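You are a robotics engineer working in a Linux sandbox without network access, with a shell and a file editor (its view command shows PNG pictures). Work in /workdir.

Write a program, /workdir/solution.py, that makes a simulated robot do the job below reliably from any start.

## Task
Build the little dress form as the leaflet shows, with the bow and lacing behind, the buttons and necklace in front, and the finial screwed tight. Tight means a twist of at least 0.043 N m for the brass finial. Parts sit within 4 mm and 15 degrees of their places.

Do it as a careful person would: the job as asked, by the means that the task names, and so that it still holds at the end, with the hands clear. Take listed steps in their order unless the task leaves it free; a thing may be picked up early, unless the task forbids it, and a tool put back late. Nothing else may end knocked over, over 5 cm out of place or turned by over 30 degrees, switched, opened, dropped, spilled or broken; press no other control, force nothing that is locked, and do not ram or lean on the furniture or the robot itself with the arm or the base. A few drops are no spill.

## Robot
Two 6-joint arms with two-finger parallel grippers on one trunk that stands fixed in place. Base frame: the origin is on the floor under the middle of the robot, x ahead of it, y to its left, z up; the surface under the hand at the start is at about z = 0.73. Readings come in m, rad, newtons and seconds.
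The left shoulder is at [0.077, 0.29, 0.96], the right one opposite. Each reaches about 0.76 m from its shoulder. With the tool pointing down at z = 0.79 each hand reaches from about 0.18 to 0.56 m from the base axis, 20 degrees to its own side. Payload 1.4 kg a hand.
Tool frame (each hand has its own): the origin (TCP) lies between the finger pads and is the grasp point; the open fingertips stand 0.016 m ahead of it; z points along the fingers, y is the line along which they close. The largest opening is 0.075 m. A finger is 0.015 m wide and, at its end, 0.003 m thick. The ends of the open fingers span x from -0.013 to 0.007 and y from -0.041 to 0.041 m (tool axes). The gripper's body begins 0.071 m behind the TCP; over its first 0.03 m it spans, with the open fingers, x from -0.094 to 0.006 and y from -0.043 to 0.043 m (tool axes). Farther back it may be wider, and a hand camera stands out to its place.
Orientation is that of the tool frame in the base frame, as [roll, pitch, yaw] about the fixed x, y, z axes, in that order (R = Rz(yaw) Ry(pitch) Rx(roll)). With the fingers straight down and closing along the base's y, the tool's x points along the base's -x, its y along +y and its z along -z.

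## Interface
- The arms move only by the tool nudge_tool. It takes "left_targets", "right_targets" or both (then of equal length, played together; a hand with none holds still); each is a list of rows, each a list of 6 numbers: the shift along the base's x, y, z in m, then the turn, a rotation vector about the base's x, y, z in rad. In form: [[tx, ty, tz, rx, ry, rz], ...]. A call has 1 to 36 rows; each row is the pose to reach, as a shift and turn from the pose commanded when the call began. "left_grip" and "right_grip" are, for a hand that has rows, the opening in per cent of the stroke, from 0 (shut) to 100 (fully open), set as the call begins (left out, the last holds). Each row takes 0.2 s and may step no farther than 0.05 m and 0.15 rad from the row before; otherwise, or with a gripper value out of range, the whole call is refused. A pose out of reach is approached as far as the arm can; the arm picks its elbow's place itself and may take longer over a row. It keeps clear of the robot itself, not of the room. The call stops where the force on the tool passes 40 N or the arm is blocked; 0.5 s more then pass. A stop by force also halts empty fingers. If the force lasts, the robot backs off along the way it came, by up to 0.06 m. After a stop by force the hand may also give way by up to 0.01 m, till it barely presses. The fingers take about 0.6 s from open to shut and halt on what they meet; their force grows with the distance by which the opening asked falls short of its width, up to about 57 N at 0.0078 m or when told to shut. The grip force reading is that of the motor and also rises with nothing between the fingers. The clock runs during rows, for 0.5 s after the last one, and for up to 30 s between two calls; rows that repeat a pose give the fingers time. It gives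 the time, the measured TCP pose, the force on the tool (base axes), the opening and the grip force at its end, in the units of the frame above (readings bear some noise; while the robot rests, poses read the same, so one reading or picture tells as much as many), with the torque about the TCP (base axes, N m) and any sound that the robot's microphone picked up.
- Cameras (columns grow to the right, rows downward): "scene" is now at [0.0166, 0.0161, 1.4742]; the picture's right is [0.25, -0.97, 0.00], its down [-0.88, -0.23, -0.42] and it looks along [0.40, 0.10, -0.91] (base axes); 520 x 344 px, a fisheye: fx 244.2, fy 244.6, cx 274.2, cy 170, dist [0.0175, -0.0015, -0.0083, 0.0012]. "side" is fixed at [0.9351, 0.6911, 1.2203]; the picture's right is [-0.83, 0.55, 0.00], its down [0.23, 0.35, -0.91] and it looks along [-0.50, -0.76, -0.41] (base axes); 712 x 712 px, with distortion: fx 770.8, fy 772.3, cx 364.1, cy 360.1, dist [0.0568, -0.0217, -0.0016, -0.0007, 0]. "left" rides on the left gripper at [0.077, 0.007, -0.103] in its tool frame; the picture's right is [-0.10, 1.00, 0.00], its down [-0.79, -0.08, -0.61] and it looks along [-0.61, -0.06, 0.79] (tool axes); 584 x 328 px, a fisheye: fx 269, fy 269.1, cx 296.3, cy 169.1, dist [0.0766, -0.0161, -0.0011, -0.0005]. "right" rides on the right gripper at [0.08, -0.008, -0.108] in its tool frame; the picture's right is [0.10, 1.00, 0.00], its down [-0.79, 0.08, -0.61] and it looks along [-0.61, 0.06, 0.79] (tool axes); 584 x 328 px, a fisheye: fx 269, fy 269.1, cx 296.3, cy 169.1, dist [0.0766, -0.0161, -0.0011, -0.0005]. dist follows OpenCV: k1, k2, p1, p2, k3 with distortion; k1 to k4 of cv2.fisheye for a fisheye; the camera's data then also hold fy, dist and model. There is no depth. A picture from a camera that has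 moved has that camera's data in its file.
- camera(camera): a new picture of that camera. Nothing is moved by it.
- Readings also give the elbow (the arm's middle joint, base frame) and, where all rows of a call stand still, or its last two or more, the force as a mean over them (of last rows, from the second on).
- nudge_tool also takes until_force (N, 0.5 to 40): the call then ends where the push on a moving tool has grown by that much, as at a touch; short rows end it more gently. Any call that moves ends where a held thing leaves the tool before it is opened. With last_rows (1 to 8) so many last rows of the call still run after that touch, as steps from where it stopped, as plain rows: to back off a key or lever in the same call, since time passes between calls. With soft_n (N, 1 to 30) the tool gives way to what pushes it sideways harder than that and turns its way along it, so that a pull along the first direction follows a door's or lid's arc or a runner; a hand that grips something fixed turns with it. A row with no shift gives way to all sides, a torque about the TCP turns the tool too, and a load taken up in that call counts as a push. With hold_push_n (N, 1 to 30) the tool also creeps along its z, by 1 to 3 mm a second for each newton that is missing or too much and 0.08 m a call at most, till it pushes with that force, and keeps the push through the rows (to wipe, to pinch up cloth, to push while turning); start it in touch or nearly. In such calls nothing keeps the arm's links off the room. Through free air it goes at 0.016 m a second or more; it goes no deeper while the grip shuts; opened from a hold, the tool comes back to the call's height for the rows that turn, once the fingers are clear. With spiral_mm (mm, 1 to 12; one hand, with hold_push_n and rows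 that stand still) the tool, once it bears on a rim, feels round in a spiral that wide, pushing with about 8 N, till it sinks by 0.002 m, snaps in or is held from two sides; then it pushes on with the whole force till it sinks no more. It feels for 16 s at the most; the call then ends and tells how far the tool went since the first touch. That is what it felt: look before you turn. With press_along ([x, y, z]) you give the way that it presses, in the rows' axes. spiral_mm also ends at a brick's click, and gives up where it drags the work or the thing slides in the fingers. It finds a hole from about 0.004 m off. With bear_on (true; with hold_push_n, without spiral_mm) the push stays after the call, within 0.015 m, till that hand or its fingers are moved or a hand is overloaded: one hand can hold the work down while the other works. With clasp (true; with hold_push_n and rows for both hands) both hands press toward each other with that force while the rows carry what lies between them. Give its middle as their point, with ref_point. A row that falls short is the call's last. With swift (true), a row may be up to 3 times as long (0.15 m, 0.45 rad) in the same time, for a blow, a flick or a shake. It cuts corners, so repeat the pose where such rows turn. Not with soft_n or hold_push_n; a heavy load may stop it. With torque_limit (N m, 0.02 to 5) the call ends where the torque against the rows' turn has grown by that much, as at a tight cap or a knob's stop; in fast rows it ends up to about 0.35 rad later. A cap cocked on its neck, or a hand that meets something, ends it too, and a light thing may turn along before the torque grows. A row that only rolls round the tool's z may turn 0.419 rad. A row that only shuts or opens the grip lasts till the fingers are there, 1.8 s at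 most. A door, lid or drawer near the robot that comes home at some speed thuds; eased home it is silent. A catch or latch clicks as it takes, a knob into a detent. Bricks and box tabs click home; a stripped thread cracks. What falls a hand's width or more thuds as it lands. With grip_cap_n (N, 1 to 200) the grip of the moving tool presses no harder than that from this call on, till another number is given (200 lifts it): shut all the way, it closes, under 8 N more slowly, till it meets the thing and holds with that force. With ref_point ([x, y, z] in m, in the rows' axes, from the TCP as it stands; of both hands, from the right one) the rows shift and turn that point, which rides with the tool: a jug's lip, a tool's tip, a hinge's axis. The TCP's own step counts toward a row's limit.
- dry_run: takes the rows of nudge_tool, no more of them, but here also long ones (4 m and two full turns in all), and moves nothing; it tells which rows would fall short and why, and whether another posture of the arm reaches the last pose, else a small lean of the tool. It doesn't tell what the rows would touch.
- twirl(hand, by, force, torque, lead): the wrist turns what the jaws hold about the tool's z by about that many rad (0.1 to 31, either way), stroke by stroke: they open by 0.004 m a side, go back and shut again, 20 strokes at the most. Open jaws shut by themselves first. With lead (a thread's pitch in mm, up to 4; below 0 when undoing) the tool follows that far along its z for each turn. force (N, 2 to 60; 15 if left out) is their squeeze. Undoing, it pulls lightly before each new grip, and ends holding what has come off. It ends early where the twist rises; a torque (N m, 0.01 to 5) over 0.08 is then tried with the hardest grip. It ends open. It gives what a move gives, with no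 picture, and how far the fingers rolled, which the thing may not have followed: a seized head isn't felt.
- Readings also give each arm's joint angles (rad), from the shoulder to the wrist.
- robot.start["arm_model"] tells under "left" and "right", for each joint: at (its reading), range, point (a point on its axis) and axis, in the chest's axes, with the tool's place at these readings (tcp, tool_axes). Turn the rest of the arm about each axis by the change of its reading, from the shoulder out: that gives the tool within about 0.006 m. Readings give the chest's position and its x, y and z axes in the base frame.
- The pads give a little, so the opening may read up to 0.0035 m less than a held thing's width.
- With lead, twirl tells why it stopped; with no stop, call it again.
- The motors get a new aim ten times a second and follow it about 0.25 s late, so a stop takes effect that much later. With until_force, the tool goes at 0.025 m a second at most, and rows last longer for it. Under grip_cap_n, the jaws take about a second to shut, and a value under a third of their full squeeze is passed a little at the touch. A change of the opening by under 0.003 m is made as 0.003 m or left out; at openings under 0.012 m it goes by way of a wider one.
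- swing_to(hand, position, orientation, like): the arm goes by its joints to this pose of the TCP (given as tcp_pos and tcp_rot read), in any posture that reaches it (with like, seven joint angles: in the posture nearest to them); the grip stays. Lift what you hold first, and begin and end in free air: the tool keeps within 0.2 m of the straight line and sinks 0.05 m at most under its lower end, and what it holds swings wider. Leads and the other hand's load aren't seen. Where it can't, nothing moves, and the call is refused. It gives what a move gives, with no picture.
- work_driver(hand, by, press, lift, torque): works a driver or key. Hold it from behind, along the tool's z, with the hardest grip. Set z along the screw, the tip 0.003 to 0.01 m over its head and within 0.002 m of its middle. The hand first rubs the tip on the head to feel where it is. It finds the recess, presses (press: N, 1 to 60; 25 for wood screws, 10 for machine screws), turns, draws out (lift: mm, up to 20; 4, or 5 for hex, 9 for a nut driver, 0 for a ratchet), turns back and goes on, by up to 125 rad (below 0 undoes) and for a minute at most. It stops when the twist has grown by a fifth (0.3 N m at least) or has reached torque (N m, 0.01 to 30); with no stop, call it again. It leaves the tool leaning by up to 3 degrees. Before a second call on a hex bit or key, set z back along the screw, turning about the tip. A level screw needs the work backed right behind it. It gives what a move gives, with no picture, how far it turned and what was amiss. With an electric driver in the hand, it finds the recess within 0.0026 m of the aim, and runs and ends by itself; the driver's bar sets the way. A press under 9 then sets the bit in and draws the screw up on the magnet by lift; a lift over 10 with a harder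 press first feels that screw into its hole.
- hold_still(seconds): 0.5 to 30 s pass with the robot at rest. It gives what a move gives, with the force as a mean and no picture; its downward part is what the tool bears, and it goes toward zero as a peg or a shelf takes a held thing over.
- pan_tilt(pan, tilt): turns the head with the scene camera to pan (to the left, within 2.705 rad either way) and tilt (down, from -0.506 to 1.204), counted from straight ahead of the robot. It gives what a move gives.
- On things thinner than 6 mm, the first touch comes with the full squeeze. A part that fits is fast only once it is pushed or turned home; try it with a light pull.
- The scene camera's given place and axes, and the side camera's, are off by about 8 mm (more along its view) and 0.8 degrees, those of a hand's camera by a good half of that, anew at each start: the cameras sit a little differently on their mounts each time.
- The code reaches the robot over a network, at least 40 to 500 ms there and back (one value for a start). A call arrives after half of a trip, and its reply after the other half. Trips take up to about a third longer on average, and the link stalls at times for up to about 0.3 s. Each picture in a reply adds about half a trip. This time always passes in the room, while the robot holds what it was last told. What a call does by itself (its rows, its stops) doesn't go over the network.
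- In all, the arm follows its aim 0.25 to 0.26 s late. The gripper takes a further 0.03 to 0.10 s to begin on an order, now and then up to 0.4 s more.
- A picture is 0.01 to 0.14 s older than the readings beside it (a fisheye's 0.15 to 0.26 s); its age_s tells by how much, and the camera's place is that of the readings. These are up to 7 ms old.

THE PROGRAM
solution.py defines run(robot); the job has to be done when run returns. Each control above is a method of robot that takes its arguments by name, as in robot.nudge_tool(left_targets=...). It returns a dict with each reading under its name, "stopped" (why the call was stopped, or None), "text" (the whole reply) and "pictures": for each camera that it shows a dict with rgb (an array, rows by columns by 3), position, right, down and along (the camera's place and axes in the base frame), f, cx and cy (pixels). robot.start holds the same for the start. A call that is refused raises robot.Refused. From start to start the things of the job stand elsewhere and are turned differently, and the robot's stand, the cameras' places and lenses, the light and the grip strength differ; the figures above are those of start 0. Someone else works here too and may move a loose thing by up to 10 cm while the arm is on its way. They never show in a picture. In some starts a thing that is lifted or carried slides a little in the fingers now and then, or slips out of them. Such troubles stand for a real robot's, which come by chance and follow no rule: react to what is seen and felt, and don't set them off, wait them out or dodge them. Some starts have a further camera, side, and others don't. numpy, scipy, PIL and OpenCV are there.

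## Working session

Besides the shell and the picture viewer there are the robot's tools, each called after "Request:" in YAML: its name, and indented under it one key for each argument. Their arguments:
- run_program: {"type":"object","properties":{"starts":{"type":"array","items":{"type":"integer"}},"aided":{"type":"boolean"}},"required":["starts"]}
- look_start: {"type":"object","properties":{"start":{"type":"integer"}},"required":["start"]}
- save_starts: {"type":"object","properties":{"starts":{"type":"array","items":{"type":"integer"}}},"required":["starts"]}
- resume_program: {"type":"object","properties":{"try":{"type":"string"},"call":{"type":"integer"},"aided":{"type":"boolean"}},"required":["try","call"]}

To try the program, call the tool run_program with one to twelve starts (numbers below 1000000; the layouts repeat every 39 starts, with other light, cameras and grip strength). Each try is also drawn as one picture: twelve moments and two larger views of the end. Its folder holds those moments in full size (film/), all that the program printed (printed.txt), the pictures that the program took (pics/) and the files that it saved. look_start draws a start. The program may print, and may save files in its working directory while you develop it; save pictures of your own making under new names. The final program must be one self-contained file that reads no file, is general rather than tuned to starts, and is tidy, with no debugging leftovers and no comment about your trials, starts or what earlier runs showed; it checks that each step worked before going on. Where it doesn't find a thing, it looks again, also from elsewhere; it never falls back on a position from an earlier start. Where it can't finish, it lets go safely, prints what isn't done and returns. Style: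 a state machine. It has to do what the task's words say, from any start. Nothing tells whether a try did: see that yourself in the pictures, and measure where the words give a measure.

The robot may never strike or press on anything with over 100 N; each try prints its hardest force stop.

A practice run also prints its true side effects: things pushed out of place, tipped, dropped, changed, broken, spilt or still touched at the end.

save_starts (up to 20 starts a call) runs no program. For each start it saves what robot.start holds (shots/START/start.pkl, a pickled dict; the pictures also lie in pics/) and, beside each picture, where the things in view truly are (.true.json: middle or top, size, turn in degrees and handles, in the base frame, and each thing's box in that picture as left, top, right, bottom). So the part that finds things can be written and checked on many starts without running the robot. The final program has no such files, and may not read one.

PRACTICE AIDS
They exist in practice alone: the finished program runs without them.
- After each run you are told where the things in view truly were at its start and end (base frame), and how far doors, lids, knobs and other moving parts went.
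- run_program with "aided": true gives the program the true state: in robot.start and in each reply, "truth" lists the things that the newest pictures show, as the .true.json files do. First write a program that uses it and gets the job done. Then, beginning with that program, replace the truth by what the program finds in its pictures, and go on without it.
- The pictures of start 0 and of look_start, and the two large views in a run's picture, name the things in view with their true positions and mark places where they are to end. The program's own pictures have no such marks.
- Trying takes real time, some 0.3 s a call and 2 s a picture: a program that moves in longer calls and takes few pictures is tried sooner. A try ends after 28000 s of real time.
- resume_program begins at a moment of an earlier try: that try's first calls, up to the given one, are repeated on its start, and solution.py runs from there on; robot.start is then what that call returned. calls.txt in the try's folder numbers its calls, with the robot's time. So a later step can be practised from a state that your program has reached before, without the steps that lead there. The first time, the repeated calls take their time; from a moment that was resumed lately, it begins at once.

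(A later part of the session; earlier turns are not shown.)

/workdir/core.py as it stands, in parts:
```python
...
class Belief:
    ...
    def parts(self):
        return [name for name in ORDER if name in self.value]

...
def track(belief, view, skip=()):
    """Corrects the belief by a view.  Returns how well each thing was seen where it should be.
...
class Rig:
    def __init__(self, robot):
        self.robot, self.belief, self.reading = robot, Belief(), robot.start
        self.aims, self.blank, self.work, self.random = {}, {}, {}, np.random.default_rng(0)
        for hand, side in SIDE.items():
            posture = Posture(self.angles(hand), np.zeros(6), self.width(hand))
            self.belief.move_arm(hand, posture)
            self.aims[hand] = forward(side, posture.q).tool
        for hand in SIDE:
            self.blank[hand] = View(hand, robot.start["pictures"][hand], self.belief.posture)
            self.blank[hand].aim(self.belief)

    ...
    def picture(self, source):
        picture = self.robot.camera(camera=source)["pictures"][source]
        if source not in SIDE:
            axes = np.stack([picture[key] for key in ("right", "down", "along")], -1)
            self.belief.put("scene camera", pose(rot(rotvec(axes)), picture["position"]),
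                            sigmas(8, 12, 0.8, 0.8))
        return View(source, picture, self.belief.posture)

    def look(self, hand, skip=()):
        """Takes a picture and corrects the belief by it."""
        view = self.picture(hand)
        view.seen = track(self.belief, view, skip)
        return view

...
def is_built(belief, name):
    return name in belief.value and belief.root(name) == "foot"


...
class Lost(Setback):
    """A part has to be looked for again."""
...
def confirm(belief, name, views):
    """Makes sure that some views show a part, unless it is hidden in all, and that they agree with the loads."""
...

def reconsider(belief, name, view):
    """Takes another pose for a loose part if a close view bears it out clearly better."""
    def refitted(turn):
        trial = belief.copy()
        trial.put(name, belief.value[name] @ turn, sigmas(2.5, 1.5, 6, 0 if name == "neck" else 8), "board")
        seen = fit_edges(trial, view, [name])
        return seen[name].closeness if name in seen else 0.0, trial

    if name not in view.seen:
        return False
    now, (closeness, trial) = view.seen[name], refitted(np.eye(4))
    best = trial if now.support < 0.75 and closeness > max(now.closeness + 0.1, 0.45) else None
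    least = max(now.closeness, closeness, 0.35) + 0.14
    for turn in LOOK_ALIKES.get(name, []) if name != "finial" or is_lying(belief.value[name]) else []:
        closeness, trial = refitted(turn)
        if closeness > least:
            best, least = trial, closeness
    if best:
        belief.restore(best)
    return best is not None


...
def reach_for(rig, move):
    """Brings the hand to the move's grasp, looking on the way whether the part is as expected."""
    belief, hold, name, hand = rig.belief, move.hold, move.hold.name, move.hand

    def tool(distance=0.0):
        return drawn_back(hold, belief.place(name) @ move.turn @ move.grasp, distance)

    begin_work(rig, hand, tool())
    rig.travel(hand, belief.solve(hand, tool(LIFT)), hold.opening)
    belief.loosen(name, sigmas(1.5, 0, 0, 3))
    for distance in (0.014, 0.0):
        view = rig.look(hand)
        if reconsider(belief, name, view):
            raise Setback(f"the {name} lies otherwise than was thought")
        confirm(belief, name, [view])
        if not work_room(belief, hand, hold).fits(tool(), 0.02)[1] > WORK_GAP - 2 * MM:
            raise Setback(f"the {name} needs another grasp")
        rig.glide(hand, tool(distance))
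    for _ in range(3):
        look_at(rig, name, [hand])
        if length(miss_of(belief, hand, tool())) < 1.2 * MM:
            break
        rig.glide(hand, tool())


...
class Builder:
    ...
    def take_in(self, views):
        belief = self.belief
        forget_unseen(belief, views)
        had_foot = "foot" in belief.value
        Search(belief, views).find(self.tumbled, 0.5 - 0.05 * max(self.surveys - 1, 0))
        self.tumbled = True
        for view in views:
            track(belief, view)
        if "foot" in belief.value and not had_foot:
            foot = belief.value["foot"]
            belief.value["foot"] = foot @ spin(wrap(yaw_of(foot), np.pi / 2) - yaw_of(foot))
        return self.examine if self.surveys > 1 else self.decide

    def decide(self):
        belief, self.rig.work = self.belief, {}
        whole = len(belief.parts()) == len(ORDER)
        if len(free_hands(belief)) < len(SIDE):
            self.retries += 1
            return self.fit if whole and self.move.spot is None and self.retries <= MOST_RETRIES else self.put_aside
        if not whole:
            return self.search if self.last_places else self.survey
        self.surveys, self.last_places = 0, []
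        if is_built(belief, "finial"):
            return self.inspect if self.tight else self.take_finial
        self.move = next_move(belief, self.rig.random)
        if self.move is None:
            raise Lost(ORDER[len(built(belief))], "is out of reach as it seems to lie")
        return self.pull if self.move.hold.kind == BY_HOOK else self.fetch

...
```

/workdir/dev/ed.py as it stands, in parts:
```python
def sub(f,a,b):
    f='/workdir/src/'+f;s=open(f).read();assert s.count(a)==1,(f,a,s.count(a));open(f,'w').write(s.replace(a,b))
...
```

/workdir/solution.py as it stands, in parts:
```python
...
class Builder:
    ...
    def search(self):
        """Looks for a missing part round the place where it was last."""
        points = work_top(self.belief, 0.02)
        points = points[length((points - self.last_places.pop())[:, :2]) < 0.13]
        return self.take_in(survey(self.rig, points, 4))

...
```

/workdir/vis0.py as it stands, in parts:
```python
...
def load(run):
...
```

View /workdir/runs/044_start303/film.png

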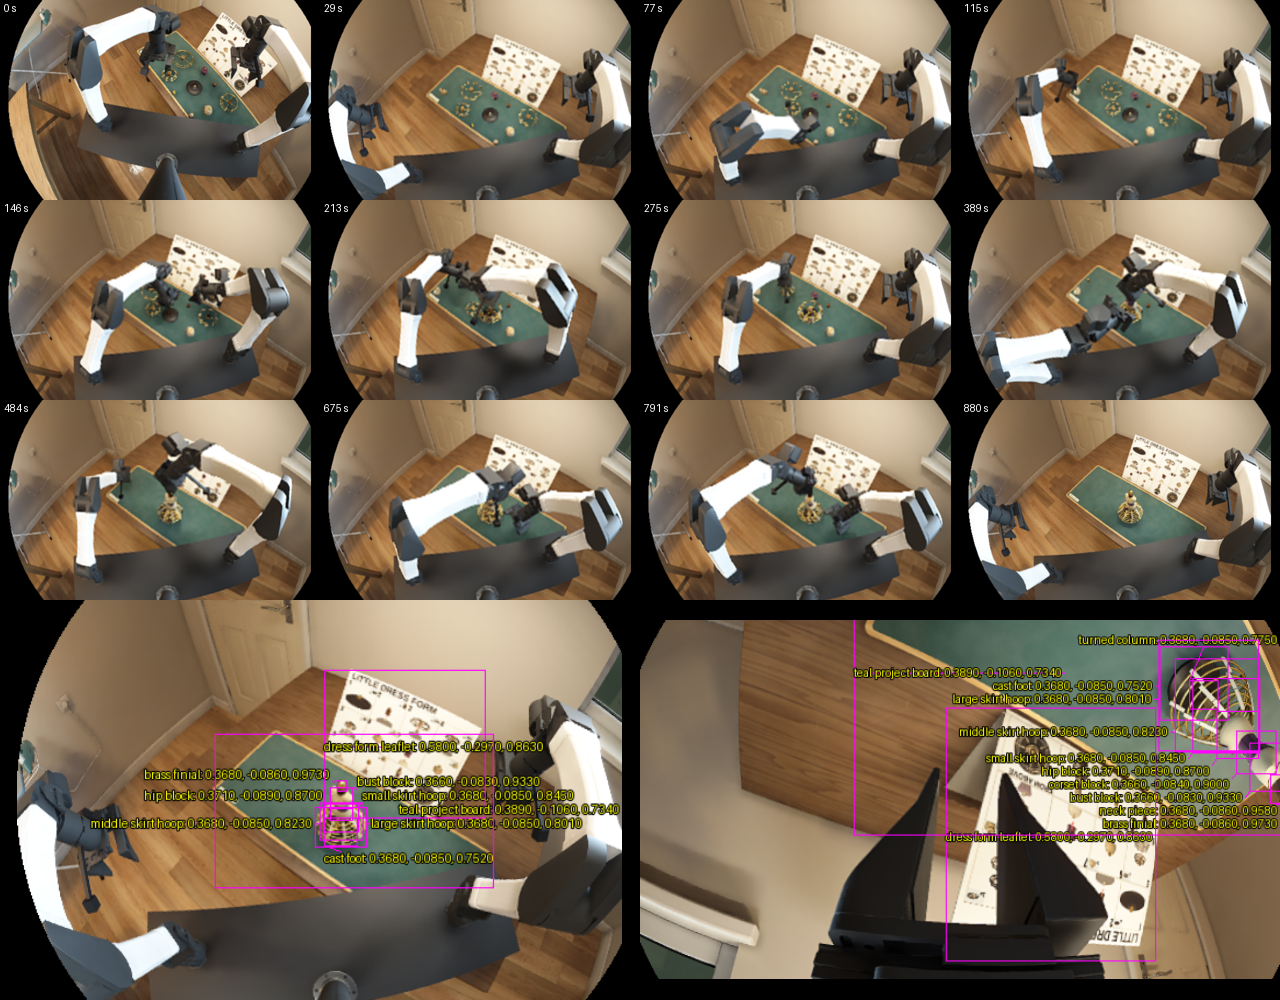

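Request:
run_program:
  starts: [310,312,317,318,325,338]

```text
start 310: the program ran to its end; ended at 949 s after 588 calls; force stops 1, the hardest at 47 N; side effects: none; picture: runs/045_start310/film.png
truly, at the start (base frame, m): cast foot middle [0.403, -0.05, 0.752], turned -135.0 degrees; turned column middle [0.308, -0.006, 0.759], turned 34.0 degrees; large skirt hoop middle [0.59, 0.039, 0.755], turned -120.0 degrees; middle skirt hoop middle [0.312, -0.3, 0.755], turned -29.0 degrees; small skirt hoop middle [0.463, 0.102, 0.755], turned -105.0 degrees; hip block middle [0.269, -0.139, 0.758], turned -90.0 degrees; corset block middle [0.515, -0.096, 0.76], turned -160.0 degrees; bust block middle [0.537, 0.202, 0.761], turned 149.0 degrees; neck piece middle [0.378, -0.177, 0.752], turned -149.0 degrees; brass finial middle [0.308, 0.07, 0.739], turned -130.0 degrees; teal project board middle [0.424, -0.071, 0.734], turned -135.0 degrees; dress form leaflet middle [0.62, -0.268, 0.863], turned -134.0 degrees
truly, at the end (base frame, m): cast foot middle [0.403, -0.049, 0.752], turned -135.0 degrees; turned column middle [0.403, -0.049, 0.775], turned -139.0 degrees; large skirt hoop middle [0.403, -0.049, 0.801], turned -138.0 degrees; middle skirt hoop middle [0.403, -0.049, 0.823], turned -133.0 degrees; small skirt hoop middle [0.403, -0.049, 0.845], turned -44.0 degrees; hip block middle [0.406, -0.053, 0.87], turned -133.0 degrees; corset block middle [0.4, -0.047, 0.9], turned -136.0 degrees; bust block middle [0.4, -0.047, 0.933], turned -133.0 degrees; neck piece middle [0.403, -0.05, 0.958], turned -135.0 degrees; brass finial middle [0.403, -0.05, 0.973], turned -61.0 degrees
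Setback: the right arm stopped: stopped in row 5 (right hand): the force on the tool passed its limit at 47 N (the readings are from after the stop); the commanded pose is now the measured one.
Setback: the column isn't where it was expected.
The dress form is built.

start 312: the program ran to its end; ended at 860 s after 585 calls; force stops 0; side effects: none; picture: runs/045_start312/film.png
truly, at the start (base frame, m): cast foot middle [0.509, -0.085, 0.752], turned -135.0 degrees; turned column middle [0.39, -0.062, 0.759], turned -11.0 degrees; large skirt hoop middle [0.697, 0.003, 0.755], turned -120.0 degrees; middle skirt hoop middle [0.428, -0.272, 0.755], turned -155.0 degrees; small skirt hoop middle [0.554, 0.12, 0.755], turned -47.0 degrees; hip block middle [0.337, -0.172, 0.758], turned 25.0 degrees; corset block middle [0.621, -0.132, 0.76], turned -160.0 degrees; bust block middle [0.725, 0.186, 0.761], turned 100.0 degrees; neck piece middle [0.45, -0.147, 0.752], turned -54.0 degrees; brass finial middle [0.441, 0.023, 0.748], turned -105.0 degrees; teal project board middle [0.53, -0.106, 0.734], turned -135.0 degrees
truly, at the end (base frame, m): cast foot middle [0.509, -0.085, 0.752], turned -135.0 degrees; turned column middle [0.509, -0.085, 0.775], turned -47.0 degrees; large skirt hoop middle [0.509, -0.085, 0.801], turned -137.0 degrees; middle skirt hoop middle [0.509, -0.086, 0.823], turned -135.0 degrees; small skirt hoop middle [0.509, -0.085, 0.845], turned -135.0 degrees; hip block middle [0.513, -0.089, 0.87], turned -135.0 degrees; corset block middle [0.507, -0.083, 0.9], turned -135.0 degrees; bust block middle [0.506, -0.084, 0.933], turned -133.0 degrees; neck piece middle [0.509, -0.086, 0.958], turned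 44.0 degrees; brass finial middle [0.509, -0.086, 0.973], turned -93.0 degrees
Setback: the left arm stopped: out of reach.
Setback: the right arm stopped: stopped in row 14 (right hand): the held thing left the tool; the commanded pose is now the measured one.
Setback: the right arm stopped: stopped in row 5 (right hand): the held thing left the tool; the commanded pose is now the measured one.
The dress form is built.

start 317: the program ran to its end; ended at 793 s after 480 calls; force stops 0; side effects: none; picture: runs/045_start317/film.png
truly, at the start (base frame, m): cast foot middle [0.474, -0.12, 0.752], turned -135.0 degrees; turned column middle [0.379, 0.007, 0.751], turned -127.0 degrees; large skirt hoop middle [0.661, -0.032, 0.755], turned -120.0 degrees; middle skirt hoop middle [0.407, -0.333, 0.755], turned 172.0 degrees; small skirt hoop middle [0.534, 0.032, 0.755], turned -105.0 degrees; hip block middle [0.302, -0.208, 0.758], turned 25.0 degrees; corset block middle [0.586, -0.167, 0.76], turned -160.0 degrees; bust block middle [0.58, 0.159, 0.761], turned -43.0 degrees; neck piece middle [0.513, -0.237, 0.752], turned -125.0 degrees; brass finial middle [0.46, -0.014, 0.75], turned -135.0 degrees; teal project board middle [0.495, -0.142, 0.734], turned -135.0 degrees
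truly, at the end (base frame, m): cast foot middle [0.474, -0.12, 0.752], turned -135.0 degrees; turned column middle [0.474, -0.12, 0.775], turned -140.0 degrees; large skirt hoop middle [0.474, -0.121, 0.801], turned 131.0 degrees; middle skirt hoop middle [0.474, -0.121, 0.823], turned 45.0 degrees; small skirt hoop middle [0.474, -0.12, 0.845], turned -135.0 degrees; hip block middle [0.478, -0.123, 0.87], turned -134.0 degrees; corset block middle [0.472, -0.118, 0.9], turned -138.0 degrees; bust block middle [0.472, -0.118, 0.933], turned -134.0 degrees; neck piece middle [0.475, -0.12, 0.958], turned -135.0 degrees; brass finial middle [0.475, -0.12, 0.973], turned -15.0 degrees
The dress form is built.

start 318: the program ran to its end; ended at 1017 s after 585 calls; force stops 0; side effects: none; picture: runs/045_start318/film.png
truly, at the start (base frame, m): cast foot middle [0.509, -0.085, 0.752], turned -135.0 degrees; turned column middle [0.36, -0.071, 0.759], turned 1.0 degrees; large skirt hoop middle [0.697, 0.003, 0.755], turned -120.0 degrees; middle skirt hoop middle [0.459, -0.286, 0.755], turned -35.0 degrees; small skirt hoop middle [0.602, 0.14, 0.755], turned 101.0 degrees; hip block middle [0.337, -0.172, 0.758], turned 25.0 degrees; corset block middle [0.423, -0.144, 0.76], turned 70.0 degrees; bust block middle [0.44, -0.016, 0.761], turned 73.0 degrees; neck piece middle [0.536, -0.232, 0.752], turned 40.0 degrees; brass finial middle [0.452, 0.075, 0.739], turned 35.0 degrees; teal project board middle [0.53, -0.106, 0.734], turned -135.0 degrees
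truly, at the end (base frame, m): cast foot middle [0.509, -0.085, 0.752], turned -135.0 degrees; turned column middle [0.509, -0.085, 0.775], turned -50.0 degrees; large skirt hoop middle [0.509, -0.085, 0.801], turned -138.0 degrees; middle skirt hoop middle [0.509, -0.085, 0.823], turned 47.0 degrees; small skirt hoop middle [0.509, -0.085, 0.845], turned 48.0 degrees; hip block middle [0.513, -0.088, 0.87], turned -132.0 degrees; corset block middle [0.507, -0.083, 0.9], turned -136.0 degrees; bust block middle [0.506, -0.083, 0.933], turned -132.0 degrees; neck piece middle [0.509, -0.085, 0.958], turned 45.0 degrees; brass finial middle [0.509, -0.085, 0.973], turned -104.0 degrees
Setback: the right arm stopped: stopped in row 5 (right hand): the held thing left the tool; the commanded pose is now the measured one.
The dress form is built.

start 325: the program ran to its end; ended at 988 s after 606 calls; force stops 0; side effects: none; picture: runs/045_start325/film.png
truly, at the start (base frame, m): cast foot middle [0.474, -0.12, 0.752], turned -135.0 degrees; turned column middle [0.331, -0.167, 0.759], turned -79.0 degrees; large skirt hoop middle [0.661, -0.032, 0.755], turned -120.0 degrees; middle skirt hoop middle [0.392, -0.308, 0.755], turned -155.0 degrees; small skirt hoop middle [0.534, 0.032, 0.755], turned -105.0 degrees; hip block middle [0.393, -0.052, 0.758], turned -124.0 degrees; corset block middle [0.586, -0.167, 0.76], turned -160.0 degrees; bust block middle [0.595, 0.121, 0.761], turned -24.0 degrees; neck piece middle [0.513, -0.237, 0.752], turned -125.0 degrees; brass finial middle [0.444, 0.076, 0.739], turned 34.0 degrees; teal project board middle [0.495, -0.142, 0.734], turned -135.0 degrees; dress form leaflet middle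 [0.686, -0.332, 0.863], turned -135.0 degrees
truly, at the end (base frame, m): cast foot middle [0.474, -0.12, 0.752], turned -137.0 degrees; turned column middle [0.474, -0.12, 0.775], turned -52.0 degrees; large skirt hoop middle [0.474, -0.12, 0.801], turned 131.0 degrees; middle skirt hoop middle [0.474, -0.12, 0.823], turned 136.0 degrees; small skirt hoop middle [0.474, -0.12, 0.845], turned -133.0 degrees; hip block middle [0.477, -0.124, 0.87], turned -137.0 degrees; corset block middle [0.472, -0.118, 0.9], turned -139.0 degrees; bust block middle [0.472, -0.118, 0.933], turned -134.0 degrees; neck piece middle [0.474, -0.12, 0.958], turned -137.0 degrees; brass finial middle [0.474, -0.12, 0.973], turned -157.0 degrees
Setback: the finial isn't where it was expected.
Setback: the right arm stopped: stopped in row 5 (right hand): the held thing left the tool; the commanded pose is now the measured one.
Setback: the fingers missed the large hoop.
Setback: the large hoop lies otherwise than was thought.
Setback: the right arm stopped: stopped in row 5 (right hand): the held thing left the tool; the commanded pose is now the measured one.
The dress form is built.

start 338: the program ran to its end; ended at 819 s after 596 calls; force stops 0; side effects: none; picture: runs/045_start338/film.png
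truly, at the start (base frame, m): cast foot middle [0.474, -0.05, 0.752], turned -135.0 degrees; turned column middle [0.385, 0.044, 0.759], turned -101.0 degrees; large skirt hoop middle [0.661, 0.039, 0.755], turned -120.0 degrees; middle skirt hoop middle [0.397, -0.275, 0.755], turned -146.0 degrees; small skirt hoop middle [0.534, 0.102, 0.755], turned -105.0 degrees; hip block middle [0.34, -0.046, 0.758], turned -139.0 degrees; corset block middle [0.586, -0.096, 0.76], turned -160.0 degrees; bust block middle [0.702, 0.202, 0.761], turned -173.0 degrees; neck piece middle [0.513, -0.166, 0.752], turned -125.0 degrees; brass finial middle [0.468, 0.169, 0.739], turned 60.0 degrees; teal project board middle [0.495, -0.071, 0.734], turned -135.0 degrees
truly, at the end (base frame, m): cast foot middle [0.474, -0.049, 0.752], turned -135.0 degrees; turned column middle [0.474, -0.049, 0.775], turned -140.0 degrees; large skirt hoop middle [0.473, -0.049, 0.801], turned -139.0 degrees; middle skirt hoop middle [0.473, -0.049, 0.823], turned -44.0 degrees; small skirt hoop middle [0.473, -0.049, 0.845], turned -134.0 degrees; hip block middle [0.477, -0.052, 0.87], turned -133.0 degrees; corset block middle [0.471, -0.047, 0.9], turned -136.0 degrees; bust block middle [0.471, -0.047, 0.933], turned -133.0 degrees; neck piece middle [0.473, -0.049, 0.958], turned -136.0 degrees; brass finial middle [0.473, -0.049, 0.973], turned -103.0 degrees
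Setback: the column isn't where it was expected.
The dress form is built.
```

```bash
cd /workdir/runs/045_start310; ls; cat printed.txt; ls pics | wc -l; ls pics | head -40 | tr '\n' ' '; echo; head -5 calls.txt; grep -n -i "stop" calls.txt | head; ls film
```

```text
calls.txt
film
film.png
pics
printed.txt
solution.py
Setback: the right arm stopped: stopped in row 5 (right hand): the force on the tool passed its limit at 47 N (the readings are from after the stop); the commanded pose is now the measured one.
Setback: the column isn't where it was expected.
The dress form is built.
494
000_left.json 000_left.png 000_right.json 000_right.png 000_scene.json 000_scene.png 000_side.json 000_side.png 002_scene.json 002_scene.png 008_scene.json 008_scene.png 010_left.json 010_left.png 013_left.json 013_left.png 015_left.json 015_left.png 018_left.json 018_left.png 020_left.json 020_left.png 024_right.json 024_right.png 027_right.json 027_right.png 029_right.json 029_right.png 032_right.json 032_right.png 035_right.json 035_right.png 038_right.json 038_right.png 040_right.json 040_right.png 042_right.json 042_right.png 045_right.json 045_right.png 
1 1.5 s pan_tilt
2 1.8 s camera
3 6.0 s nudge_tool
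4 7.1 s nudge_tool
5 10.2 s nudge_tool
00_0s.png
01_33s.png
02_82s.png
03_120s.png
04_163s.png
05_236s.png
06_297s.png
07_413s.png
08_512s.png
09_708s.png
10_831s.png
11_949s.png
```

View /workdir/runs/045_start310/film.png

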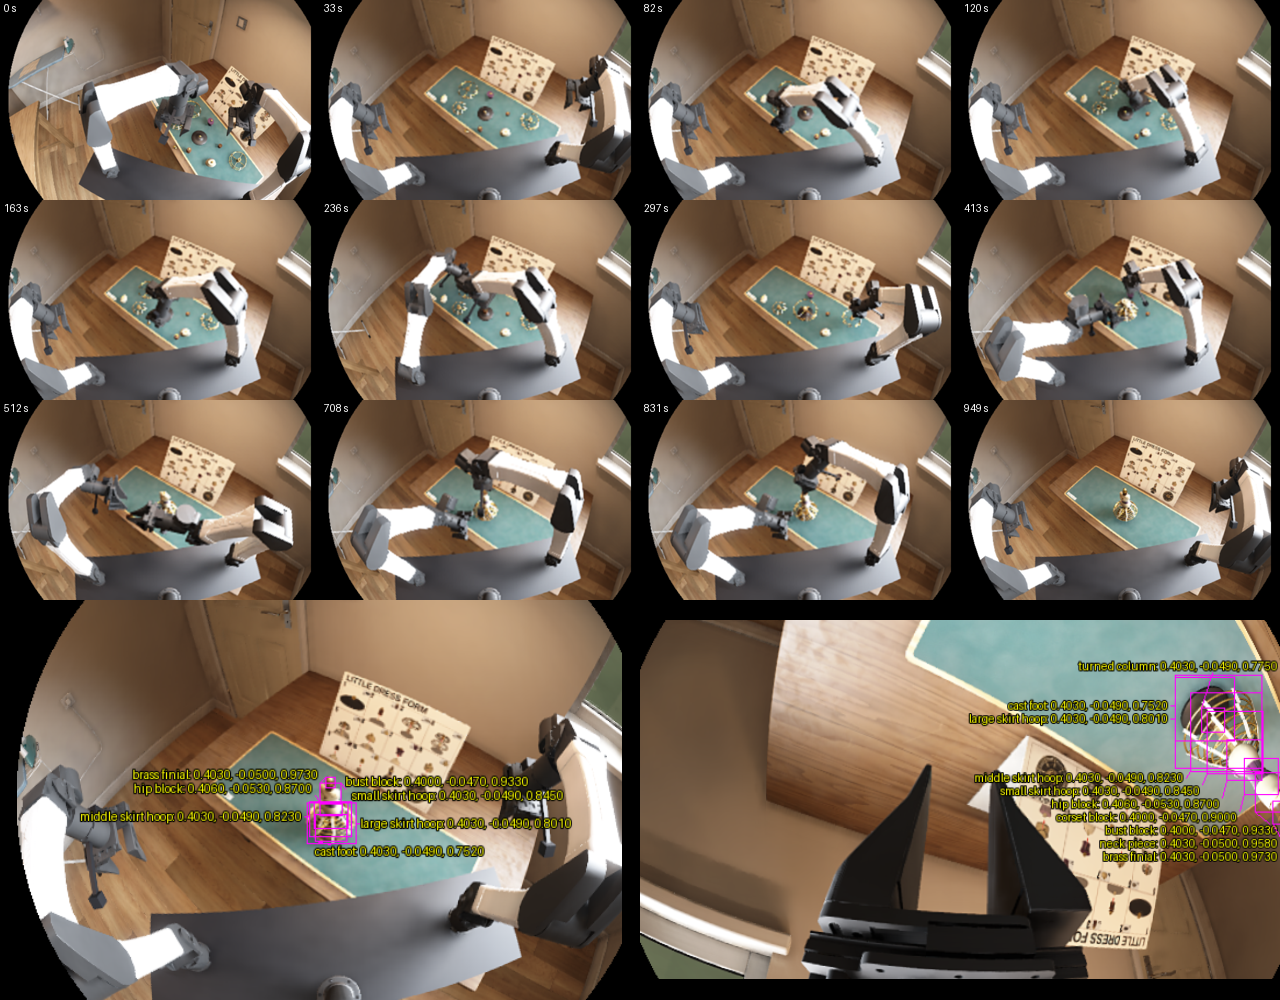

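```bash
cd /workdir/runs/045_start310; sed -n 28,125p calls.txt | awk '{printf "%s:%s:%s  ", $1,$2,substr($4,1,3)} NR%10==0{print ""}'; echo; python3 - <<'EOF'
import glob,json,cv2,numpy as np
fs=sorted(glob.glob('pics/*_*.png'))
fs=[f for f in fs if 'scene' not in f and 'side' not in f][12:48]
print(json.load(open(fs[0][:-4]+'.json')))
ims=[]
for f in fs:
    j=json.load(open(f[:-4]+'.json'));im=cv2.resize(cv2.imread(f),(292,164));cv2.putText(im,f[5:-4],(3,14),0,.5,(0,255,255),1);ims.append(im);print(f,np.round(j['position'],3),np.round(j['along'],2))
cv2.imwrite('/tmp/m310.png',np.vstack([np.hstack(ims[i:i+6]) for i in range(0,36,6)]))
EOF
```

```text
28:49.7:cam  29:82.3:nud  30:82.5:cam  31:84.6:nud  32:84.8:cam  33:86.5:nud  34:86.8:cam  35:88.2:nud  36:88.4:cam  37:89.8:nud  
38:90.0:cam  39:92.0:nud  40:92.9:nud  41:94.6:nud  42:94.9:cam  43:99.9:nud  44:100.1:cam  45:102.2:nud  46:102.3:cam  47:104.2:nud  
48:105.3:nud  49:107.0:nud  50:107.2:cam  51:113.2:nud  52:113.5:cam  53:115.8:nud  54:116.0:cam  55:117.9:nud  56:118.1:cam  57:119.5:nud  
58:119.7:cam  59:121.1:nud  60:121.3:cam  61:122.7:nud  62:123.9:nud  63:125.0:nud  64:126.7:nud  65:127.0:cam  66:133.2:nud  67:133.4:cam  
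68:135.5:nud  69:135.7:cam  70:137.6:nud  71:139.9:nud  72:148.8:nud  73:149.0:cam  74:151.0:nud  75:151.2:cam  76:153.1:nud  77:154.3:nud  
78:156.0:nud  79:156.2:cam  80:162.9:nud  81:163.1:cam  82:165.7:nud  83:171.3:nud  84:175.4:nud  85:175.6:cam  86:179.1:nud  87:179.3:cam  
88:184.0:nud  89:187.6:nud  90:187.8:cam  91:191.4:nud  92:191.7:cam  93:201.5:nud  94:201.7:cam  95:204.0:nud  96:204.2:cam  97:205.9:nud  
98:206.1:cam  99:207.5:nud  100:207.7:cam  101:209.1:nud  102:209.3:cam  103:210.7:nud  104:212.4:nud  105:212.6:cam  106:218.9:nud  107:223.7:nud  
108:223.8:cam  109:224.4:cam  110:226.5:nud  111:226.7:cam  112:227.2:cam  113:228.7:nud  114:228.9:cam  115:229.4:cam  116:231.5:nud  117:232.8:nud  
118:233.9:nud  119:236.0:nud  120:236.3:cam  121:236.8:cam  122:241.8:nud  123:244.6:nud  124:244.8:cam  125:246.9:nud  
{'position': [0.4082, -0.0107, 0.8488], 'right': [-0.6216, -0.7832, -0.014], 'down': [-0.3466, 0.2591, 0.9015], 'along': [-0.7025, 0.5653, -0.4324], 'f': 269.0, 'cx': 296.3, 'cy': 169.1, 'fy': 269.1, 'dist': [0.0766, -0.0161, -0.0011, -0.0005], 'model': 'fisheye', 'age_s': 0.2}
pics/038_right.png [ 0.408 -0.011  0.849] [-0.7   0.57 -0.43]
pics/040_right.png [ 0.413 -0.001  0.824] [-0.75  0.5  -0.43]
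pics/042_right.png [0.416 0.    0.81 ] [-0.76  0.49 -0.42]
pics/045_right.png [ 0.415 -0.002  0.808] [-0.75  0.5  -0.43]
pics/047_right.png [ 0.415 -0.005  0.81 ] [-0.74  0.52 -0.43]
pics/052_right.png [ 0.417 -0.006  0.848] [-0.74  0.52 -0.42]
pics/055_right.png [ 0.339 -0.247  0.855] [ 0.85  0.32 -0.42]
pics/057_right.png [ 0.34  -0.247  0.823] [ 0.85  0.32 -0.42]
pics/062_right.png [ 0.342 -0.248  0.856] [ 0.85  0.33 -0.4 ]
pics/065_right.png [ 0.481 -0.223  0.935] [-0.14  0.2  -0.97]
pics/067_right.png [ 0.48  -0.22   0.909] [-0.15  0.17 -0.97]
pics/069_right.png [ 0.48  -0.218  0.896] [-0.14  0.17 -0.98]
pics/072_right.png [ 0.48  -0.22   0.893] [-0.14  0.17 -0.98]
pics/074_right.png [ 0.481 -0.222  0.894] [-0.14  0.17 -0.98]
pics/080_right.png [ 0.481 -0.222  0.935] [-0.14  0.17 -0.98]
pics/082_right.png [ 0.246 -0.098  0.801] [ 0.61 -0.79  0.01]
pics/085_right.png [ 0.245 -0.099  0.785] [ 0.61 -0.79 -0.09]
pics/090_right.png [0.218 0.066 0.811] [ 0.99 -0.12 -0.06]
pics/092_right.png [0.219 0.068 0.782] [ 0.99 -0.12 -0.06]
pics/096_right.png [0.221 0.07  0.813] [ 0.99 -0.12 -0.06]
pics/099_right.png [ 0.4   -0.102  0.883] [-0.65  0.65 -0.4 ]
pics/104_left.png [0.232 0.064 0.985] [ 0.61 -0.3  -0.73]
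pics/106_left.png [0.273 0.141 0.987] [-0.18 -0.77 -0.62]
pics/110_right.png [ 0.239 -0.044  1.028] [ 0.42 -0.15 -0.9 ]
pics/112_right.png [ 0.285 -0.115  0.995] [ 0.23  0.54 -0.81]
pics/115_right.png [ 0.338 -0.186  0.884] [-0.61  0.68 -0.4 ]
pics/117_right.png [ 0.323 -0.199  0.858] [-0.51  0.76 -0.4 ]
pics/119_right.png [ 0.321 -0.2    0.843] [-0.49  0.77 -0.4 ]
pics/121_right.png [ 0.318 -0.2    0.844] [-0.48  0.78 -0.4 ]
pics/123_right.png [ 0.316 -0.2    0.844] [-0.47  0.79 -0.4 ]
pics/127_right.png [ 0.316 -0.201  0.884] [-0.47  0.79 -0.4 ]
pics/131_right.png [0.309 0.04  0.897] [ 0.68 -0.64 -0.36]
pics/132_left.png [0.56  0.17  0.864] [ 0.01 -1.   -0.05]
pics/134_right.png [0.314 0.044 0.874] [ 0.65 -0.67 -0.36]
pics/135_left.png [0.56  0.17  0.865] [ 0.01 -1.   -0.05]
pics/137_right.png [0.314 0.044 0.872] [ 0.66 -0.67 -0.35]
```

View /tmp/m310.png

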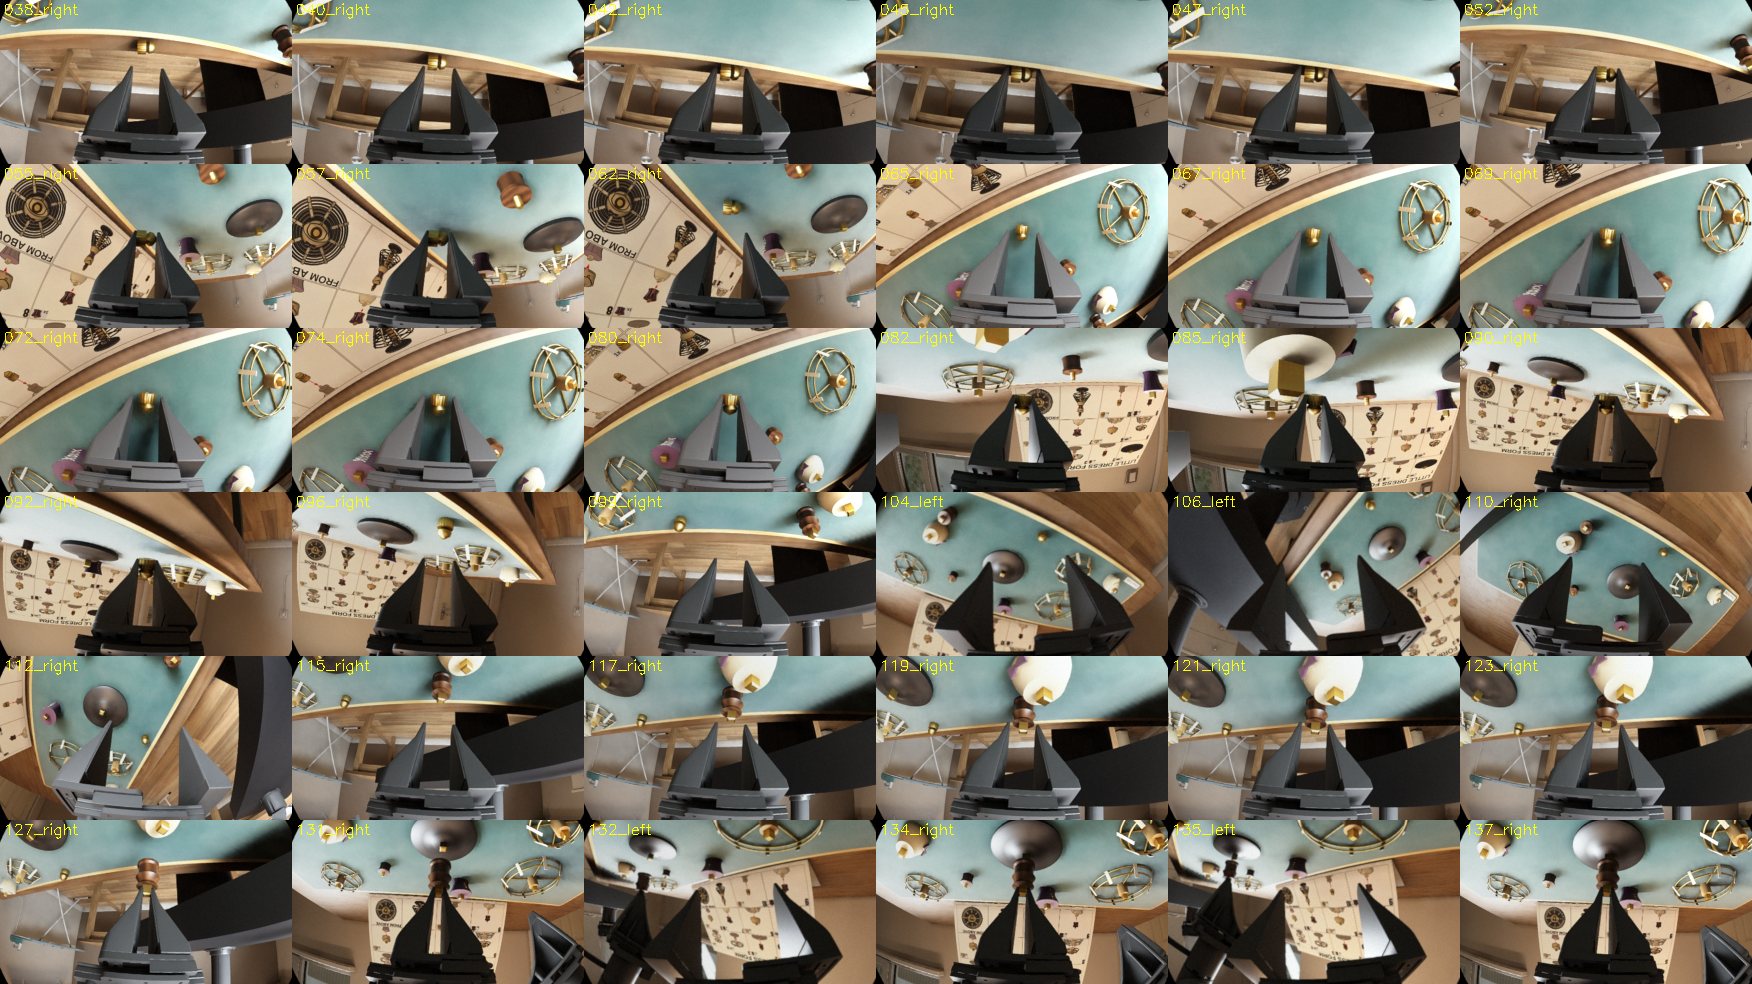

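```bash
cd /workdir; cp solution.py /tmp/solution_12of12.py; cp -r src /tmp/src_12of12; sed -n '/^def track/,/^def find_board/p' src/50_vision.py | head -80; sed -n '/^def forget_unseen/,/^$/p' src/*.py; grep -n "Seen\b\|Seen(" src/*.py; python3 - <<'EOF'
import glob,re,collections
for f in sorted(glob.glob('/workdir/runs/03[5-9]*/notes.txt')+glob.glob('/workdir/runs/04[0-2]*/notes.txt')):
    ev=[];cur=None
    for l in open(f):
        n=int(l[1:].split()[0])
        m=re.search(r'STATE (fetch|pull) (\w{3})',l)
        if m: cur=m.group(2)
        if 'STATE recover' in l and ("expected" in l or 'left the tool' in l): ev.append(f'<{n} {l.split("recover the ")[1][:3]}>')
        if '] look ' in l:
            for a,s,c,p in re.findall(r'(\w{3}):([\d.]+)/([\d.]+)/(\d+)',l):
                if a not in('lef','rig','boa') and float(s)<.3 and int(p)>25: ev.append(f'{n}:{a}{"*" if a==cur else ""}:{s}/{p}')
    print(f.split('/')[3],' '.join(ev)[:900])
EOF
```

```text
def track(belief, view, skip=()):
    """Corrects the belief by a view.  Returns how well each thing was seen where it should be.

    The hand's own fingers come first, then the board with all that is known to stand on it,
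    which tells where the camera is, and then each thing whose place is in doubt.
    """
    for hand, posture in view.postures.items():
        belief.move_arm(hand, posture)
    seen = {}
    if view.hand and view.postures[view.hand].width > 0.025:
        seen |= fit_edges(belief, view, [view.hand])
    families, board_motion = {}, belief.motion("board")
    firm = ["board"]
    for trace in traces_of(belief, view, [name for name in belief.parts() if name not in skip]):
        trace.link(belief, board_motion)
        root = belief.root(trace.name)
        if belief.parent[root] == "board" and trace.spread(belief.cov) < 2:
            firm.append(trace.name)
        else:
            families.setdefault(root, []).append(trace.name)
    shaken = belief.copy()
    found = fit_edges(belief, view, firm)
    if view.hand and found and mean_support(found) < 0.6:
        shaken.shake_arm(view.hand, 5)
        again = fit_edges(shaken, view, firm)
        if mean_support(again) > max(mean_support(found) + 0.15, 0.6):
            belief.restore(shaken)
            found = again
    for root, names in families.items():
        shown = root in ROUND and view.hand and belief.parent[root] == OTHER[view.hand]
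        found |= fit_load(belief, view, root) if shown else fit_edges(belief, view, names)
    view.aim(belief)
    return seen | found


def forget_unseen(belief, views):
    """Forgets the parts that some views should show but don't, nor anything that is built on them."""
    trial, stack = belief.copy(), built(belief)
    loosen_form(trial, 3)
    sightings = [track(trial, view) for view in views] if belief.parts() else []
    for name in belief.parts():
        witnesses = stack[stack.index(name):] if name in stack else [name]
        supports = [seen[each].support for seen in sightings for each in witnesses
                    if each in seen and seen[each].points > 25 and seen[each].share > 0.5]
        if (len(supports) > 1 and max(supports) < 0.55) or belief.parent[name] not in belief.value:
            belief.forget(name)

035_start109 <222 rig> <245 lef>
035_start111 
035_start112 <213 hip> <228 hip> <243 hip> <258 hip> <273 hip> <294 hip> <309 hip> <348 hip> <369 hip> <408 hip> <423 hip> <438 hip> <453 hip> <468 hip> <483 hip> <498 hip> <534 hip> <549 hip>
035_start113 63:mid:0.02/224 64:mid:0.18/310 66:mid:0.02/211 67:mid:0.18/310 69:mid:0.02/212 70:mid:0.17/309 75:mid:0.02/198 76:mid:0.17/308 89:mid:0.21/262 90:mid:0.13/296 92:mid:0.16/241 93:mid:0.13/297 95:mid:0.17/233 96:mid:0.13/296 101:mid:0.05/230 102:mid:0.13/297 104:mid*:0.06/398 <104 mid>
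035_start114 68:col*:0.06/123 <68 col> <332 lef>
035_start116 
036_start117 139:nec:0.14/54 140:nec:0.16/99 142:nec:0.20/53 143:nec:0.20/99 145:nec:0.20/53 146:nec:0.15/99 148:nec:0.17/54 149:nec:0.20/100 151:nec:0.15/54 152:nec:0.20/100 157:nec:0.14/54 158:nec:0.17/99 170:nec:0.28/50 171:nec:0.17/97 173:nec:0.28/53 174:nec:0.17/97 177:nec:0.18/97 183:nec:0.20/98 185:nec:0.12/60 187:nec:0.04/63 189:nec:0.17/63 191:nec:0.18/63 230:nec:0.02/49 233:nec:0.21/51 242:nec:0.02/48 245:nec:0.03/55 247:nec:0.03/56 249:nec:0.02/57 252:nec:0.03/55 257:nec:0.15/43 260:nec:0.18/43 263:nec:0.20/43 269:nec:0.16/43 297:nec:0.04/46 299:nec:0.03/47 301:nec:0.03/47 303:nec:0.04/48 306:nec:0.04/46 325:nec*:0.17/98 <325 nec>
036_start121 
036_start122 
036_start127 
036_start130 
036_start151 
037_start157 91:fin:0.09/31 94:fin:0.12/31 97:fin:0.10/33 103:fin:0.14/31 139:fin:0.08/34 142:fin:0.09/43 145:fin:0.11/44 155:fin:0.20/67 157:fin:0.12/72 159:fin:0.13/77 162:fin:0.08/67 168:fin:0.03/33 171:fin:0.02/32 181:fin*:0.18/70 <181 fin>
037_start158 
037_start162 114:lar:0.13/307 115:lar:0.21/379 117:lar:0.20/347 118:lar:0.21/378 120:lar:0.18/349 121:lar:0.22/379 126:lar:0.14/311 127:lar:0.22/377 130:lar*:0.23/382 <130 lar>
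037_start163 <245 rig>
037_start179 206:col:0.25/26
037_start180 51:mid:0.26/168 61:mid:0.22/265 63:mid:0.18/407 65:mid:0.15/429 69:mid:0.19/405 71:mid:0.16/387 73:mid:0.19/380 75:mid:0.19/379 79:mid:0.16/389 <108 bus>
038_start162 
039_start198 
039_start203 
039_start204 198:fin:0.25/28 200:fin:0.21/29 202:fin:0.22/29
039_start206 
039_start207 263:col:0.24/60
039_start209 <41 rig> <194 rig>
040_start210 
040_start211 <34 fin>
040_start212 43:sma:0.07/292 45:sma:0.13/252 49:sma:0.06/293 51:sma:0.01/50 53:sma:0.01/28 58:sma:0.01/51 61:sma:0.02/86 64:sma:0.02/110 67:sma:0.01/120 70:sma:0.02/112 76:sma:0.01/68 98:sma:0.01/52 101:sma:0.01/53 102:sma:0.29/136 109:sma:0.29/125 122:sma:0.12/53 125:sma:0.14/90 131:sma:0.13/57 135:sma*:0.06/385 <135 sma>
040_start213 277:lar:0.28/40 280:lar:0.25/41 <297 lef>
040_start214 <56 lef>
040_start215 68:col*:0.03/126 <68 col>
042_start216 223:fin:0.25/37
042_start217 221:bus:0.27/56
042_start220 
042_start221 68:foo:0.08/147 70:foo:0.08/145 72:foo:0.06/147 75:foo:0.09/148 78:foo:0.11/85 79:foo:0.28/123 81:foo:0.14/124 82:foo:0.26/124 <82 foo>
042_start222 
042_start249 312:fin*:0.10/75 <312 fin>
```

```bash
cd /workdir/dev; export OMP_NUM_THREADS=1 OPENBLAS_NUM_THREADS=1; python3 - <<'EOF'
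from ed import *
sub('70_rig.py','''        self.aims, self.blank, self.work, self.random = {}, {}, {}, np.random.default_rng(0)
''','''        self.aims, self.blank, self.work, self.misses = {}, {}, {}, {}
        self.random = np.random.default_rng(0)
''')
sub('70_rig.py','''        """Takes a picture and corrects the belief by it."""
        view = self.picture(hand)
        view.seen = track(self.belief, view, skip)
''','''        """Takes a picture, corrects the belief by it and counts how often in a row each thing was missed."""
        view = self.picture(hand)
        view.seen = track(self.belief, view, skip)
        for name, seen in view.seen.items():
            self.misses[name] = 0 if seen.support > 0.22 else self.misses.get(name, 0) + (seen.points > 30)
''')
sub('85_handling.py','''def reconsider(belief, name, view):''','''def check_loose_parts(rig):
    """A loose part that has been missed in passing may now stand in a hand's way."""
    for name in rig.belief.parts():
        if rig.misses.get(name, 0) > 1 and not is_built(rig.belief, name):
            raise Lost(name)


def reconsider(belief, name, view):''')
sub('85_handling.py','''        confirm(belief, name, [view])
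        if not work_room''','''        confirm(belief, name, [view])
        check_loose_parts(rig)
        if not work_room''')
sub('90_builder.py','''        self.tumbled = True
        for view in views:
''','''        self.tumbled, self.rig.misses = True, {}
        for view in views:
''')
sub('90_builder.py','''        self.surveys, self.last_places = 0, []
''','''        self.surveys, self.last_places = 0, []
        check_loose_parts(self.rig)
''')
EOF
bash build.sh; cd ..; diff /tmp/solution_12of12.py core.py; awk 'length>120' core.py; sed -n '/^def survey/,/^$/p' src/75_views.py; sed -n '/def forget/,/^$/p;/def parts/,/^$/p' src/40_belief.py; grep -n "def fit_edges" -A48 src/50_vision.py
```

```text
1529c1529,1530
<         self.aims, self.blank, self.work, self.random = {}, {}, {}, np.random.default_rng(0)
---
>         self.aims, self.blank, self.work, self.misses = {}, {}, {}, {}
>         self.random = np.random.default_rng(0)
1556c1557
<         """Takes a picture and corrects the belief by it."""
---
>         """Takes a picture, corrects the belief by it and counts how often in a row each thing was missed."""
1558a1560,1561
>         for name, seen in view.seen.items():
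>             self.misses[name] = 0 if seen.support > 0.22 else self.misses.get(name, 0) + (seen.points > 30)
2158a2162,2168
> def check_loose_parts(rig):
>     """A loose part that has been missed in passing may now stand in a hand's way."""
>     for name in rig.belief.parts():
>         if rig.misses.get(name, 0) > 1 and not is_built(rig.belief, name):
>             raise Lost(name)
> 
> 
2249a2260
>         check_loose_parts(rig)
2791c2802
<         self.tumbled = True
---
>         self.tumbled, self.rig.misses = True, {}
2807a2819
>         check_loose_parts(self.rig)
def survey_views(rig, points, count):
    """Hands and joint angles from which the points are seen well, each of them several times."""
    belief, options = rig.belief, {}
    for hand, blank in rig.blank.items():
        bearing, reach, z, swing, tilt = rig.random.uniform(
            (-1.3, 0.18, 0.88, -1.3, -0.35), (1.3, 0.6, 1.0, 1.3, 0.8), (1500, 5)).T
        tools = (shift(arm_base(SIDE[hand]) * (1, 1, 0)) @ spin(bearing) @ shift(np.c_[reach, 0 * z, z])
                 @ tool_turn(swing, tilt))
        q, gaps = Room(belief, hand, STROKE, other=False).fits(tools, 0.2)
        sharpness, rays = sight(belief, blank, tools[gaps > 0.05], points)
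        options[hand] = q[gaps > 0.05], sharpness * np.clip(2.5 * rays[..., 2] - 0.9, 0, 1)
    seen, chosen = np.zeros(len(points)), []
    for hand in (list(SIDE) * count)[:count]:
        q, worth = options[hand]
        gains = (np.exp(-seen / 1.2) - np.exp(-(seen + worth) / 1.2)).sum(1)
        for earlier_hand, earlier in chosen:
            if earlier_hand == hand:
                gains *= np.minimum(length(q - earlier) / 0.9, 1)
        if gains.any():
            chosen.append((hand, q[np.argmax(gains)]))
            seen += worth[np.argmax(gains)]
    return sorted(chosen, key=lambda view: (view[0], view[1][0]))

def survey(rig, points, count):
    """Pictures of the points from several places."""
    views = []
    for hand, q in survey_views(rig, points, count):
        rig.park(OTHER[hand])
        rig.travel(hand, q, STROKE, margin=0.03)
        views.append(rig.picture(hand))
    return views

    def forget(self, name):
        self.value.pop(name, None)
        self.parent.pop(name, None)

    def parts(self):
        return [name for name in ORDER if name in self.value]

303:def fit_edges(belief, view, names):
304-    """One Kalman update by the edges of some things.  Those that don't show are left out."""
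305-    before, prior = belief.copy(), belief.cov
306-    cov, moved, seen = prior, np.zeros(len(prior)), {}
307-
308-    def solve(traces, step, width):
309-        matrix, vector = np.zeros_like(prior), np.zeros(len(prior))
310-        for trace in traces:
311-            more_matrix, more_vector = trace.evidence(step, width)
312-            matrix, vector = matrix + more_matrix, vector + more_vector
313-        weight = np.eye(len(prior)) + prior @ matrix
314-        return np.linalg.solve(weight, prior @ vector - moved), weight
315-
316-    for rounds_left in (3, 2, 1, 0):
317-        traces = traces_of(belief, view, names)
318-        if not traces:
319-            break
320-        spreads = [trace.spread(cov) for trace in traces]
321-        for trace, spread in zip(traces, spreads):
322-            trace.measure(view, min(3.5 * spread + 2.5, 70))
323-        spread, step = max(spreads), np.zeros(len(prior))
324-        width = max(spread / 7, 0.7)
325-        if spread > 1.2:
326-            step = best_start(traces, cov, np.geomspace(max(0.6 * spread, width), width, 6))
327-        for factor in (1.5, 1.2, 1.0):
328-            step, weight = solve(traces, step, factor * width)
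329-        last = rounds_left == 0 or (rounds_left < 3 and spread < 1.5)
330-        if last:
331-            seen = {t.name: Sighting(t.support(step), t.closeness(step), len(t), len(t) / t.whole) for t in traces}
332-            traces = [trace for trace in traces if seen[trace.name].support > SUPPORT_NEEDED]
333-            if not traces:
334-                break
335-            step, weight = solve(traces, step, width)
336-        belief.correct(step)
337-        moved, cov = moved + step, np.linalg.solve(weight, prior)
338-        if last:
339-            belief.cov = (cov + cov.T) / 2
340-            return seen
341-    belief.restore(before)
342-    return seen
343-
344-
345-def fit_load(belief, view, name):
346-    """Like fit_edges, for a small part in the other hand, whose own camera can't tell how far off it is."""
347-    place, best, least = belief.value[name][:3, 3], None, 0.0
348-    ray, seen = unit(place - belief.value[belief.parent[name] + " camera"][:3, 3]), {}
349-    for depth in np.array([6, -6, 4.5, -4.5, 3, -3, 1.5, -1.5, 0]) * MM:
350-        trial = belief.copy()
351-        trial.value[name] = shift(depth * ray) @ trial.value[name]
```

```bash
cd /workdir/dev; export OMP_NUM_THREADS=1 OPENBLAS_NUM_THREADS=1; python3 - <<'EOF'
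from ed import *
sub('70_rig.py','''        self.random = np.random.default_rng(0)
''','''        self.looked_for, self.random = set(), np.random.default_rng(0)
''')
sub('85_handling.py','''    """A loose part that has been missed in passing may now stand in a hand's way."""
    for name in rig.belief.parts():
        if rig.misses.get(name, 0) > 1 and not is_built(rig.belief, name):
            raise Lost(name)
''','''    """A loose part that has been missed in passing may now stand in a hand's way; it is looked for once."""
    for name in rig.belief.parts():
        if rig.misses.get(name, 0) > 1 and not is_built(rig.belief, name) and name not in rig.looked_for:
            rig.looked_for.add(name)
            raise Lost(name)
''')
EOF
bash build.sh; cd ..; cp core.py solution.py; awk 'length>120' solution.py; python3 -c "import solution; print('imports')"; md5sum solution.py
```

```text
imports
9acfaf6da133cf26632e57ba2909f0fc  solution.py
```

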